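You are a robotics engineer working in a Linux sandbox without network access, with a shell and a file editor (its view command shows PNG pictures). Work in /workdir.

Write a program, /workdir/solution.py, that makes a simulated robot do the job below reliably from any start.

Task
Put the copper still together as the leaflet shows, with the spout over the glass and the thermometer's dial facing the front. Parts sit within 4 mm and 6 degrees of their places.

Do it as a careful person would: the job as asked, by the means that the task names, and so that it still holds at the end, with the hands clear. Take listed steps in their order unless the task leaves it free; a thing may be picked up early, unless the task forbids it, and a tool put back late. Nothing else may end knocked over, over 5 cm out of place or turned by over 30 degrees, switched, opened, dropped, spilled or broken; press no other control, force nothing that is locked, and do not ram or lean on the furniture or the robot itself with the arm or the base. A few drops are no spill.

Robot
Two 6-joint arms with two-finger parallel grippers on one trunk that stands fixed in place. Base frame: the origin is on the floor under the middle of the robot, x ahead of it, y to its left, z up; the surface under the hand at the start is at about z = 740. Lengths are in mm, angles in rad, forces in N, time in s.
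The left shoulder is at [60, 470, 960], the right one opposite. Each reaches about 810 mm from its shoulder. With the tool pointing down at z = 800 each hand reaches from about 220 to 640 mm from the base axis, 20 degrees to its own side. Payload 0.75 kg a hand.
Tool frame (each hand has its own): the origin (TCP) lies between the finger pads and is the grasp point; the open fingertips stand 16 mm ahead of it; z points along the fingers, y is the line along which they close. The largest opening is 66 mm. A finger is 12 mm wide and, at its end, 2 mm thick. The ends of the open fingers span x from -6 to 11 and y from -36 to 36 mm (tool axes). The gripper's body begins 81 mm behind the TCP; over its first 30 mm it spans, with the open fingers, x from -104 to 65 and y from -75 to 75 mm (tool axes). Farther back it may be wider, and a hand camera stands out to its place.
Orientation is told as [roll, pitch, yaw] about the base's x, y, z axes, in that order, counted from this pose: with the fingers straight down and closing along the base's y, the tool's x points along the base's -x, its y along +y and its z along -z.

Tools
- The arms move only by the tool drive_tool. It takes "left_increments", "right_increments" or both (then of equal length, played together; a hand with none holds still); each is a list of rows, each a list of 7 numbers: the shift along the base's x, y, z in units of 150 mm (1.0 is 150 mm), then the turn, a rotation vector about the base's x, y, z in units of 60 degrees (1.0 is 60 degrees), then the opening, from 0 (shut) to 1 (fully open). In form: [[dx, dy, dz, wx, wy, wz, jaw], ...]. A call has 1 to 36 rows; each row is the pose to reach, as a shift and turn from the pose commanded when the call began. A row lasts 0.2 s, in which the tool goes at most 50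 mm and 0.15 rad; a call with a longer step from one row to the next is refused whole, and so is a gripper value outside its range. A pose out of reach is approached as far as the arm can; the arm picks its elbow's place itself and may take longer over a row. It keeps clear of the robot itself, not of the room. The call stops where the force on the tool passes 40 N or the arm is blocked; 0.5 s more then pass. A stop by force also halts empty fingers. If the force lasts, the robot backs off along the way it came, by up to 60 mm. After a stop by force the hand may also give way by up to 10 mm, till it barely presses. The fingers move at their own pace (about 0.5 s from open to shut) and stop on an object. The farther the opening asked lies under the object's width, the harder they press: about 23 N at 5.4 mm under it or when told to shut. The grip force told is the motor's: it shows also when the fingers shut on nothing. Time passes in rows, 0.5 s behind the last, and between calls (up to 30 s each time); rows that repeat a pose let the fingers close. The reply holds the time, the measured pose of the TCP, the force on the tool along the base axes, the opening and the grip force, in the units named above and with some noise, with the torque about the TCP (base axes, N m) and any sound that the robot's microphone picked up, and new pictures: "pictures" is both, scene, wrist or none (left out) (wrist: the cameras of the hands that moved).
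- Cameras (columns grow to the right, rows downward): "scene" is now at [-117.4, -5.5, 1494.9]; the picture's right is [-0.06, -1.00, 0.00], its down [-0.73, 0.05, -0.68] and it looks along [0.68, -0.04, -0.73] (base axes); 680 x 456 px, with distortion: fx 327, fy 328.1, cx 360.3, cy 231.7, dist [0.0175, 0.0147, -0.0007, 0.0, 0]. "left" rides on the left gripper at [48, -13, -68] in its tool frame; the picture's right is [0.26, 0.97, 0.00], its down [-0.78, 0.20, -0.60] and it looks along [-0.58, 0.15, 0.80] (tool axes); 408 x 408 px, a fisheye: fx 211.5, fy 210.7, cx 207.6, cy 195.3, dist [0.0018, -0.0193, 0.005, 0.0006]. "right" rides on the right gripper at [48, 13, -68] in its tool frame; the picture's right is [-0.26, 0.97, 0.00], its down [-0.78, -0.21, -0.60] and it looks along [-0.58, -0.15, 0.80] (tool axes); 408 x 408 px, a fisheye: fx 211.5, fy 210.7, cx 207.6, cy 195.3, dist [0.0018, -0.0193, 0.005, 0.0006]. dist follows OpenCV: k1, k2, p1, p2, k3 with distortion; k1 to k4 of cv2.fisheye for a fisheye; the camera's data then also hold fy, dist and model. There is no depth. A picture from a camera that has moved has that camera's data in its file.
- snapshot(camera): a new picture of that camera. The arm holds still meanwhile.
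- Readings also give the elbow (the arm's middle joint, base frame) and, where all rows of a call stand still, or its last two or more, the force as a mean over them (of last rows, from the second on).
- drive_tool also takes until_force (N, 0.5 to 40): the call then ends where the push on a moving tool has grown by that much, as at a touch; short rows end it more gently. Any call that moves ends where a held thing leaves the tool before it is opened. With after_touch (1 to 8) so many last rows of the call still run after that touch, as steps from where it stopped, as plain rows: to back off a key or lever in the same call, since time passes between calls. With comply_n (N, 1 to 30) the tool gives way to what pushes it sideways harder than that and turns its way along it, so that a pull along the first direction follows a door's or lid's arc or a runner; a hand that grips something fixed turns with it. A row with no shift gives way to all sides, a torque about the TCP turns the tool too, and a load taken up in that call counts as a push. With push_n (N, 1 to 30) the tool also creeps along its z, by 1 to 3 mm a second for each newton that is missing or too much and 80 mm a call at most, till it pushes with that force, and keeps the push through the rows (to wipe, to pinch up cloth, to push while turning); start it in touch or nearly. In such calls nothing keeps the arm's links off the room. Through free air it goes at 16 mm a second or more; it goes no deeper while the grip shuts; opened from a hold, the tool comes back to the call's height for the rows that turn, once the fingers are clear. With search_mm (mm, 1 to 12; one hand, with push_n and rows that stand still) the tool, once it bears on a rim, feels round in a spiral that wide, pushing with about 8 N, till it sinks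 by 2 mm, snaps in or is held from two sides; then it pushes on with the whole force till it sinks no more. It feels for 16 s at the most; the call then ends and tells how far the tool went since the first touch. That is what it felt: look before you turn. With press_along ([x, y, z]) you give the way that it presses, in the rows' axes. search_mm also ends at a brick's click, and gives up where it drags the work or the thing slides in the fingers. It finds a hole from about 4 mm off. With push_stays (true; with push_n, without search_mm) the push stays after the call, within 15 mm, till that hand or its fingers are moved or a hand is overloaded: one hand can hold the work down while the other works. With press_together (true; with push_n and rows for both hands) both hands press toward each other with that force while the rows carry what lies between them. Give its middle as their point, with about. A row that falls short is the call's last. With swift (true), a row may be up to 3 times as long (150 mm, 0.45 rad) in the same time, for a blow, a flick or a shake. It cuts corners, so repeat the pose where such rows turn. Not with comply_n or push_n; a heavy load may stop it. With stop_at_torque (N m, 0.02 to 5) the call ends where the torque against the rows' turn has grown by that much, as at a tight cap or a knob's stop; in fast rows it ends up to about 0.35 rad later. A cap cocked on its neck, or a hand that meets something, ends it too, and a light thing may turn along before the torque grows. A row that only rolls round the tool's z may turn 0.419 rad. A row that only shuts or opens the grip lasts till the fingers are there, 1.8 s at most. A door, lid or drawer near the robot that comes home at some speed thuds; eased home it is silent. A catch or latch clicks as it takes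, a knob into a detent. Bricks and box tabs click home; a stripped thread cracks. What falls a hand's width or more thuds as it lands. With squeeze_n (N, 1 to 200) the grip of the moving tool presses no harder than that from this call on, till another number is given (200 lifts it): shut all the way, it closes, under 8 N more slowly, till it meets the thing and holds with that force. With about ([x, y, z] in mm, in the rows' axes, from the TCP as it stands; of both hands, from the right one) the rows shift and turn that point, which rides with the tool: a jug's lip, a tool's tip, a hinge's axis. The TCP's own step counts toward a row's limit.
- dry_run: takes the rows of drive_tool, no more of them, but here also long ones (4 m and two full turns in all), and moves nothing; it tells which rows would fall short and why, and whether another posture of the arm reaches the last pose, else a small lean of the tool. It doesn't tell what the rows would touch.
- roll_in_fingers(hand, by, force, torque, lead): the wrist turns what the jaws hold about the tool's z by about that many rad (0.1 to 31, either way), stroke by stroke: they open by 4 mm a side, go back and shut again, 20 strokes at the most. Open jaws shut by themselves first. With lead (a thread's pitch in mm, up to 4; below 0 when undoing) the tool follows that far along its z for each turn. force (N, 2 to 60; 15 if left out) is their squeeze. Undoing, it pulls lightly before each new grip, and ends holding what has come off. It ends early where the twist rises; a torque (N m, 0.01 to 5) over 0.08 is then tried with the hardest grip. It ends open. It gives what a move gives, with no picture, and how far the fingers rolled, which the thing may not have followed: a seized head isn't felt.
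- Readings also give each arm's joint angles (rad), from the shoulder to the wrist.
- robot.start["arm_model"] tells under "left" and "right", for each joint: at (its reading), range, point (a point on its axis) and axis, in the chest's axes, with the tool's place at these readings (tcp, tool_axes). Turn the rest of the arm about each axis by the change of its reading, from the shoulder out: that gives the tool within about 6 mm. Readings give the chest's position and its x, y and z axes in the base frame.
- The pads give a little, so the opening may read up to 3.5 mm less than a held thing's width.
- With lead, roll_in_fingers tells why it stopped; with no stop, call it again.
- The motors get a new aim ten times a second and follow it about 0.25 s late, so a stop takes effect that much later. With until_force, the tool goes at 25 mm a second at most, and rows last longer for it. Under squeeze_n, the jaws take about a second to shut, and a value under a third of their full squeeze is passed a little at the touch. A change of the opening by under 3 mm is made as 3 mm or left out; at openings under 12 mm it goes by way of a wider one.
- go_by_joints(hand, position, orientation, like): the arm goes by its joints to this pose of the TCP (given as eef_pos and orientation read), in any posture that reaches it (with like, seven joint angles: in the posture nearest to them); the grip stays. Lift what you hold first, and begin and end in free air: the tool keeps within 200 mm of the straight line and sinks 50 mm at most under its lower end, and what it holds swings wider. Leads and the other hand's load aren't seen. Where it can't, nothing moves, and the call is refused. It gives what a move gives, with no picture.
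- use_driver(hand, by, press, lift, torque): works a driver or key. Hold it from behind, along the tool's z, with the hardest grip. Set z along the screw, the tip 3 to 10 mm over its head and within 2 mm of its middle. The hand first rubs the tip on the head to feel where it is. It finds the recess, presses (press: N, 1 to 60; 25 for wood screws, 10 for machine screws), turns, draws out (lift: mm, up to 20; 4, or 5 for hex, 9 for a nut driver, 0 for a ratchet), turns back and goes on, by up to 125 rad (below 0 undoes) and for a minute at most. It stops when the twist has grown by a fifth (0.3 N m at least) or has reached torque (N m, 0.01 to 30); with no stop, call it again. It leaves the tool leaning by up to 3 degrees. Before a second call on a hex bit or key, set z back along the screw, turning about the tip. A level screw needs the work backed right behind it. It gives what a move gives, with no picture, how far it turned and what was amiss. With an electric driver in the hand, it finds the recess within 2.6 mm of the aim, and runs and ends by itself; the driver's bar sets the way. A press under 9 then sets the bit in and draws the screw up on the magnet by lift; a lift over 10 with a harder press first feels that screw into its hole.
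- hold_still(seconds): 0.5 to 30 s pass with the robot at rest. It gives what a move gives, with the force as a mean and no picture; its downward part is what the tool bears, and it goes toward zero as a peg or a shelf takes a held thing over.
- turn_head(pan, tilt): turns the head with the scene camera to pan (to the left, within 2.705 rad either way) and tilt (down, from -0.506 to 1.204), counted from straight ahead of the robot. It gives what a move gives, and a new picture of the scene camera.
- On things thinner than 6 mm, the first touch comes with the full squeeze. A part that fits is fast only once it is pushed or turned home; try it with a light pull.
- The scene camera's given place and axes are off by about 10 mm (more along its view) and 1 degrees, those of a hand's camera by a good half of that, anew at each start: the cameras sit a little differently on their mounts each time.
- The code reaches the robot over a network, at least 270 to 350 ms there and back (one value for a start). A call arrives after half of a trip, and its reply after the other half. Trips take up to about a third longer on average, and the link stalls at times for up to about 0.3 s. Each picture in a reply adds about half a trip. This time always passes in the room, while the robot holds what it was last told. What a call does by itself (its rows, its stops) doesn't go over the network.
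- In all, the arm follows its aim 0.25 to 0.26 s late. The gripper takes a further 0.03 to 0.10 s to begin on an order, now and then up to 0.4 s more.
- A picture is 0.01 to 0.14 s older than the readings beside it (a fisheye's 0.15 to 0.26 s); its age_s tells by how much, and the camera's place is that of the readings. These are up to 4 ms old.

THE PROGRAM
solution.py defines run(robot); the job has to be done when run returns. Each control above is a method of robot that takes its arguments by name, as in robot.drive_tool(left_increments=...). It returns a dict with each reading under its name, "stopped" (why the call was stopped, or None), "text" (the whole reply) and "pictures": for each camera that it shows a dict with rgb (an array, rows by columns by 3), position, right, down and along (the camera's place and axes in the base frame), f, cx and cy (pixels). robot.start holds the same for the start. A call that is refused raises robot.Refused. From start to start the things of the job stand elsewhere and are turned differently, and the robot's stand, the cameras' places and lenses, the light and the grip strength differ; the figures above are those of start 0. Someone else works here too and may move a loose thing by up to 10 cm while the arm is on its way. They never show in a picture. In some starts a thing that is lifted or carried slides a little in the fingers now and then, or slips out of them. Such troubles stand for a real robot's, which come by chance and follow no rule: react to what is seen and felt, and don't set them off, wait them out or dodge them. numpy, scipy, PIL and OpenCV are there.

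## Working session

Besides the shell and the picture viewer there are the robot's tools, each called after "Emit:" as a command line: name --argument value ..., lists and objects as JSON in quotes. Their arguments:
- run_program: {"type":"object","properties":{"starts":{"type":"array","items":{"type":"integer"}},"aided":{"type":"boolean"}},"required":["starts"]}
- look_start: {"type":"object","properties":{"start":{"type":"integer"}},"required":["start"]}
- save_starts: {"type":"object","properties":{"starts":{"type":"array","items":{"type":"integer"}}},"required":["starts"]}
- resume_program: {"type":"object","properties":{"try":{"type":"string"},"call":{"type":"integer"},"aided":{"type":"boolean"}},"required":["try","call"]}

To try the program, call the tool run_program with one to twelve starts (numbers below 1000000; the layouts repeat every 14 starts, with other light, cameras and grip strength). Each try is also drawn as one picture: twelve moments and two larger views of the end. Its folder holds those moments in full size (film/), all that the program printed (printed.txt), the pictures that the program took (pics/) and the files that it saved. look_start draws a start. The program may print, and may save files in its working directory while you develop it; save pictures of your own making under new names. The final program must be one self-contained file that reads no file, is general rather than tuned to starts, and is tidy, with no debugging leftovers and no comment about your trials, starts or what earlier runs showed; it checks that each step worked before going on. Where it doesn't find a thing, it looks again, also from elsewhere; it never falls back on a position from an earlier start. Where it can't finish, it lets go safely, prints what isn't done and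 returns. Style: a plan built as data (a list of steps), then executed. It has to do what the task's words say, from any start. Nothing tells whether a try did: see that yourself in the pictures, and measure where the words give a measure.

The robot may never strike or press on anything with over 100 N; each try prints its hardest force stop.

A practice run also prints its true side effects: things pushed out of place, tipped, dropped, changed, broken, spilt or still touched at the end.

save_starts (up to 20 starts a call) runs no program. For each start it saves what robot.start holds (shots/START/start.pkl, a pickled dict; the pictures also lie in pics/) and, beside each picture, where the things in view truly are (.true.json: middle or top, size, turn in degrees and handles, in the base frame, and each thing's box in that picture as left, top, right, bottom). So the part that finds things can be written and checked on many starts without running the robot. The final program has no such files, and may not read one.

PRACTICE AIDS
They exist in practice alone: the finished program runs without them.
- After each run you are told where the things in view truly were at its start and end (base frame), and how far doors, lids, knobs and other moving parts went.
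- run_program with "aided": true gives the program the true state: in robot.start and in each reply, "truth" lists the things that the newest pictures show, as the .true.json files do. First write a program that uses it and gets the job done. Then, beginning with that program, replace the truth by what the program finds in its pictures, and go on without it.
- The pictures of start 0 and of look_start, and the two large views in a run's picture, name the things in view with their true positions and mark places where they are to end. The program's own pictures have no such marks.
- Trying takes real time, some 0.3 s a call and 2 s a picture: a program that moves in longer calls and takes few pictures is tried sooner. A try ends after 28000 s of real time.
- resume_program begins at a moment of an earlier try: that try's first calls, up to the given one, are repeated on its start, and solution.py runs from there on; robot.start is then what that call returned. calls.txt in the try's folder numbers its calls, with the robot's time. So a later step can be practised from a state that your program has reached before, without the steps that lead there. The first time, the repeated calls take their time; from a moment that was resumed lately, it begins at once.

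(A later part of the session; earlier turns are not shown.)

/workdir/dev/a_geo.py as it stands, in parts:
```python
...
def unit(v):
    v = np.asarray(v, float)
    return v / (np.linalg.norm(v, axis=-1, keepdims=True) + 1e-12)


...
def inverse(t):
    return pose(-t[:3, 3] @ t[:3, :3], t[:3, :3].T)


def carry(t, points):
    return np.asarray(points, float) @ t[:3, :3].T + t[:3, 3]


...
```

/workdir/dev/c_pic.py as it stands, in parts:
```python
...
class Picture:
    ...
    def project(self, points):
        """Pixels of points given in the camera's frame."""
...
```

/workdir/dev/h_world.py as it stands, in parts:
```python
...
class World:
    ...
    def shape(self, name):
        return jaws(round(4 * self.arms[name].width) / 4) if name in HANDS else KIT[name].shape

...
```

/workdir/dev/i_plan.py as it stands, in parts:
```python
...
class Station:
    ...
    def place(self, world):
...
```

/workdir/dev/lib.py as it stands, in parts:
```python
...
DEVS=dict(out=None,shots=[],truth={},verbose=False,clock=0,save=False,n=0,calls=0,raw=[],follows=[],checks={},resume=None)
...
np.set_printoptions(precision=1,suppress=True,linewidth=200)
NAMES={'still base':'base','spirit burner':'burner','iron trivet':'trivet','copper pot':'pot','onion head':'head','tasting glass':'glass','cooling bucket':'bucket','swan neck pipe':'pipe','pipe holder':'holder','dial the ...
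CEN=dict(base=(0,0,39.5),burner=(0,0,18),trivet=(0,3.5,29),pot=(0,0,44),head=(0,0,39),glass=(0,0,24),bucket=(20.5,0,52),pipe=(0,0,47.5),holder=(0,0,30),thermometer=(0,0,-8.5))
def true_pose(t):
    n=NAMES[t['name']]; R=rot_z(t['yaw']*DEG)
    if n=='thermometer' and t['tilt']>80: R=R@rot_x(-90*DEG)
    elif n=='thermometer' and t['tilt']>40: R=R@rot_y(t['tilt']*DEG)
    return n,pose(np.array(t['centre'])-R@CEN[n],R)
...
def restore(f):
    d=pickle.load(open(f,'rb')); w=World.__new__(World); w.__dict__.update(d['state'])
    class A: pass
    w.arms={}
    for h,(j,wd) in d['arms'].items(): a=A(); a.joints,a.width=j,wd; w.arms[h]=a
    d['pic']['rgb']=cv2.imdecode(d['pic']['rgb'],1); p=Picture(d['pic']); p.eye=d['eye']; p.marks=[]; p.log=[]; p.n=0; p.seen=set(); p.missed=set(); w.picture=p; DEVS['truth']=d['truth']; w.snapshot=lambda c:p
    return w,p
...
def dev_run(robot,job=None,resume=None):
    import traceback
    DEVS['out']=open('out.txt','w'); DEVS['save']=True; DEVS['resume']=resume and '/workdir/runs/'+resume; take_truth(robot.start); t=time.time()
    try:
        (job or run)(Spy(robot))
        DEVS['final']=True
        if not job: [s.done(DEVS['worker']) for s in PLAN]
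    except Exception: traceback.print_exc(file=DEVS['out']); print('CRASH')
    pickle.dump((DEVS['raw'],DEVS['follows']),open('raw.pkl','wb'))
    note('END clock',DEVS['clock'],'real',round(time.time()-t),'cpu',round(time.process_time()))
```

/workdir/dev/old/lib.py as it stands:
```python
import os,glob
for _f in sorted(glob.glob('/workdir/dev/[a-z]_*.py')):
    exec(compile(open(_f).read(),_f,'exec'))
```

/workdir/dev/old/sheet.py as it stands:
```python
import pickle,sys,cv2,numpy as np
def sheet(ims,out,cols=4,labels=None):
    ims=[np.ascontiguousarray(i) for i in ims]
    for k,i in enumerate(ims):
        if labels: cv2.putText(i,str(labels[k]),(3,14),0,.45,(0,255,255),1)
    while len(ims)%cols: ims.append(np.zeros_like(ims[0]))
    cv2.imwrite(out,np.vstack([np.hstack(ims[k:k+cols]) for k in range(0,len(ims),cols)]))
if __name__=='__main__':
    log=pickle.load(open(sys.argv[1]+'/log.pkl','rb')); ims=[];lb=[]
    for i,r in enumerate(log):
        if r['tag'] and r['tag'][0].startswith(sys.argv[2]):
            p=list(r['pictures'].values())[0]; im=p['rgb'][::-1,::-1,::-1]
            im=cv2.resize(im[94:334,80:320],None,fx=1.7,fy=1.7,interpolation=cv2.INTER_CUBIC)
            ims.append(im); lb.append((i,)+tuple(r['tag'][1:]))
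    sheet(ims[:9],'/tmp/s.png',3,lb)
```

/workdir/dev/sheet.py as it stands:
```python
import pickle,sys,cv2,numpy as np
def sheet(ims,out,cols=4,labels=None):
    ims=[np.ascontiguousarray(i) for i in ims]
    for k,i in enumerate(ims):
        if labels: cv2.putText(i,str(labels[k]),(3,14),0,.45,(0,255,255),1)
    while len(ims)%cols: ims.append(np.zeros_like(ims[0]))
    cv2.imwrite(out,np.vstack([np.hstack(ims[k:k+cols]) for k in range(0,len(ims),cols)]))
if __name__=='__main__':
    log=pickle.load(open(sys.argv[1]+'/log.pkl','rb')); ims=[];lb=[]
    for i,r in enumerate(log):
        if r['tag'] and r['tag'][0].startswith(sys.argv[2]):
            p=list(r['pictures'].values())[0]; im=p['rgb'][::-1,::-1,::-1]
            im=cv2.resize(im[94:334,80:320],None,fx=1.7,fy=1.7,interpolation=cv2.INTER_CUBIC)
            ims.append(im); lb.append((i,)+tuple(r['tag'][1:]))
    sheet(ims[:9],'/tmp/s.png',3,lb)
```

View /workdir/pics/s.png

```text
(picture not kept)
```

```bash
cd /workdir/dev; cat > crop.py <<'E'
from lib import *
import sys
from sheet import sheet
def crop(f,name='thermometer',size=280,mm=48,truth=True):
    w,p=restore(f)
    if truth:
        ref='holder' if name=='thermometer' and 'holder' in w.trust and 'holder' in DEVS['truth'] else 'base'
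        T=w.place(ref)@inverse(true_pose(DEVS['truth'][ref])[1])@true_pose(DEVS['truth'][name])[1]
    else: T=w.place(name)
    cam=w.place(p.eye); c=carry(inverse(cam),carry(T,CEN[name])); z=unit(c); x=unit(np.cross(z,cam[2,:3])) if abs(z@cam[2,:3])<.97 else unit(np.cross([0,1,0],z)); y=np.cross(z,x)
    v,u=np.mgrid[-mm:mm:size*1j,-mm:mm:size*1j]
    px=p.project(c+u[...,None]*x+v[...,None]*y).astype(np.float32)
    return cv2.remap(p.rgb,px,None,cv2.INTER_CUBIC).clip(0,255).astype(np.uint8)[:,:,::-1],np.linalg.norm(c)
if __name__=='__main__':
    ims=[];lb=[];kw={}
    for a in sys.argv[1:]:
        if '_' in a: d=glob.glob('/workdir/runs/'+a.replace('_','_start'))[0]; continue
        if a=='est': kw['truth']=False; continue
        if a.isalpha(): kw['name']=a; kw['mm']=KIT[a].shape.radius*1.3; continue
        im,dist=crop(f'{d}/w{int(a):03d}.pkl',**kw); ims.append(im); lb.append(f'{d[-3:]}#{a} d{dist:.0f}')
    sheet(ims,'/workdir/pics/s.png',5,lb)
E
grep -B2 -E "confirm therm" ../runs/014_start10/out.txt | cut -c1-170; python3 crop.py 014_2 22 23 014_8 59 60 61 62 63 64 67 79 014_10 6 7 20 21 22
```

```text
    confirm pipe: seen True moved 0.1 0.0 settled True [ 7.1 14.5  0.4] yaw 1.2 tilt 0.1/0
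   #20 c58 r righ 0.88/0.2 hold 0.74/0.9 pipe 0.74/0.4 thermometer [10.4 15.9 -0.2] yaw 178.1 tilt 90.0/90
    confirm thermometer: seen True moved 149.9 156.1 settled False [-137.2   46.7   -0.2] yaw -25.8 tilt 90.0/90
   #21 c60 r righ 0.88/0.2 hold 0.73/0.2 pipe 0.95/0.2 glas 0.64/1.2 THER! 0.05/0.2 thermometer [-136.9   46.6   -0.2] yaw -25.8 tilt 90.0/90
    confirm thermometer: seen True moved 148.8 156.1 settled False [ 9.4 15.5 -0.2] yaw 178.1 tilt 90.0/90
      dial marks 0.016 size 0.59 side -1.0 odds -1.3 true: dial
   #22 c62 r righ 0.93/0.2 hold 0.67/0.3 ther 0.52/0.6 glas 0.42/0.5 thermometer [ 9.6 15.5 -0.2] yaw -179.7 tilt 90.0/90
    confirm thermometer: seen True moved 161.0 92.3 settled False [-145.7    6.2    7.9] yaw 37.6 tilt 62.7/90
   #23 c64 r righ 0.83/0.3 hold 0.96/0.7 glas 0.64/0.3 THER! 0.01/0.0 thermometer [-145.7    6.1    7.9] yaw 37.6 tilt 62.7/90
    confirm thermometer: seen True moved 159.9 93.3 settled False [ 7.5 17.7 -0.2] yaw -177.2 tilt 90.0/90
--
      dial marks 0.017 size 1.07 side -1.0 odds -1.2 true: dial
   #24 c66 r righ 0.91/0.2 hold 0.47/0.6 pipe 0.68/0.7 ther 0.62/1.4 GLAS! 0.27/0.4 thermometer [ 9.  15.2 -0.5] yaw 1.1 tilt 85.2/90
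    confirm thermometer: seen True moved 2.8 7.8 settled True [ 9.  15.2 -0.5] yaw 1.1 tilt 85.2/90
```

View /workdir/pics/s.png

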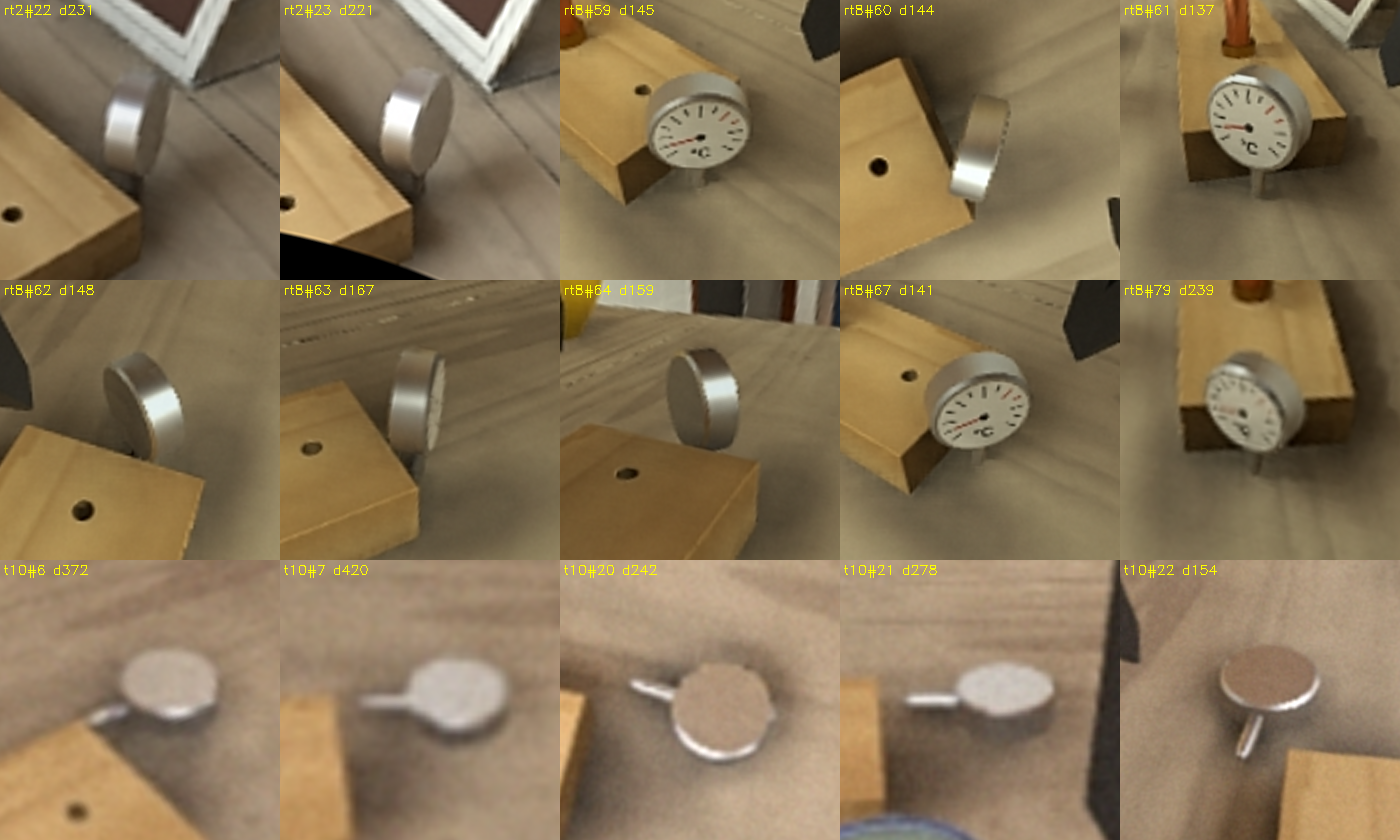

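```bash
cd /workdir; wc -l dev/*.py; ls runs | tail -20
```

```text
   122 dev/a_geo.py
   231 dev/b_mesh.py
   126 dev/c_pic.py
   133 dev/cal.py
    21 dev/crop.py
   201 dev/d_parts.py
   136 dev/e_arm.py
   128 dev/f_track.py
   131 dev/g_find.py
   292 dev/h_world.py
   222 dev/i_plan.py
   258 dev/j_act.py
   123 dev/k_run.py
    31 dev/kin.py
   106 dev/lib.py
    81 dev/par.py
    15 dev/sheet.py
     9 dev/sheet2.py
     9 dev/t1.py
    12 dev/t10.py
    11 dev/t11.py
    29 dev/t12.py
    19 dev/t13.py
    16 dev/t14.py
    11 dev/t15.py
    33 dev/t16.py
    22 dev/t17.py
    16 dev/t18.py
    11 dev/t2.py
    15 dev/t3.py
    30 dev/t4.py
    19 dev/t5.py
     9 dev/t6.py
    22 dev/t7.py
    25 dev/t8.py
     3 dev/t9.py
    17 dev/unfish.py
     8 dev/vs.py
    13 dev/x1.py
    84 dev/xl.py
    36 dev/xlib.py
  2836 total
002_start1
003_start1
004_start5
005_start2
005_start3
005_start4
006_start0
006_start7
008_start14
009_start15
009_start16
009_start17
009_start18
010_start2
011_start2
012_start2
013_start2
014_start10
014_start2
014_start8
```

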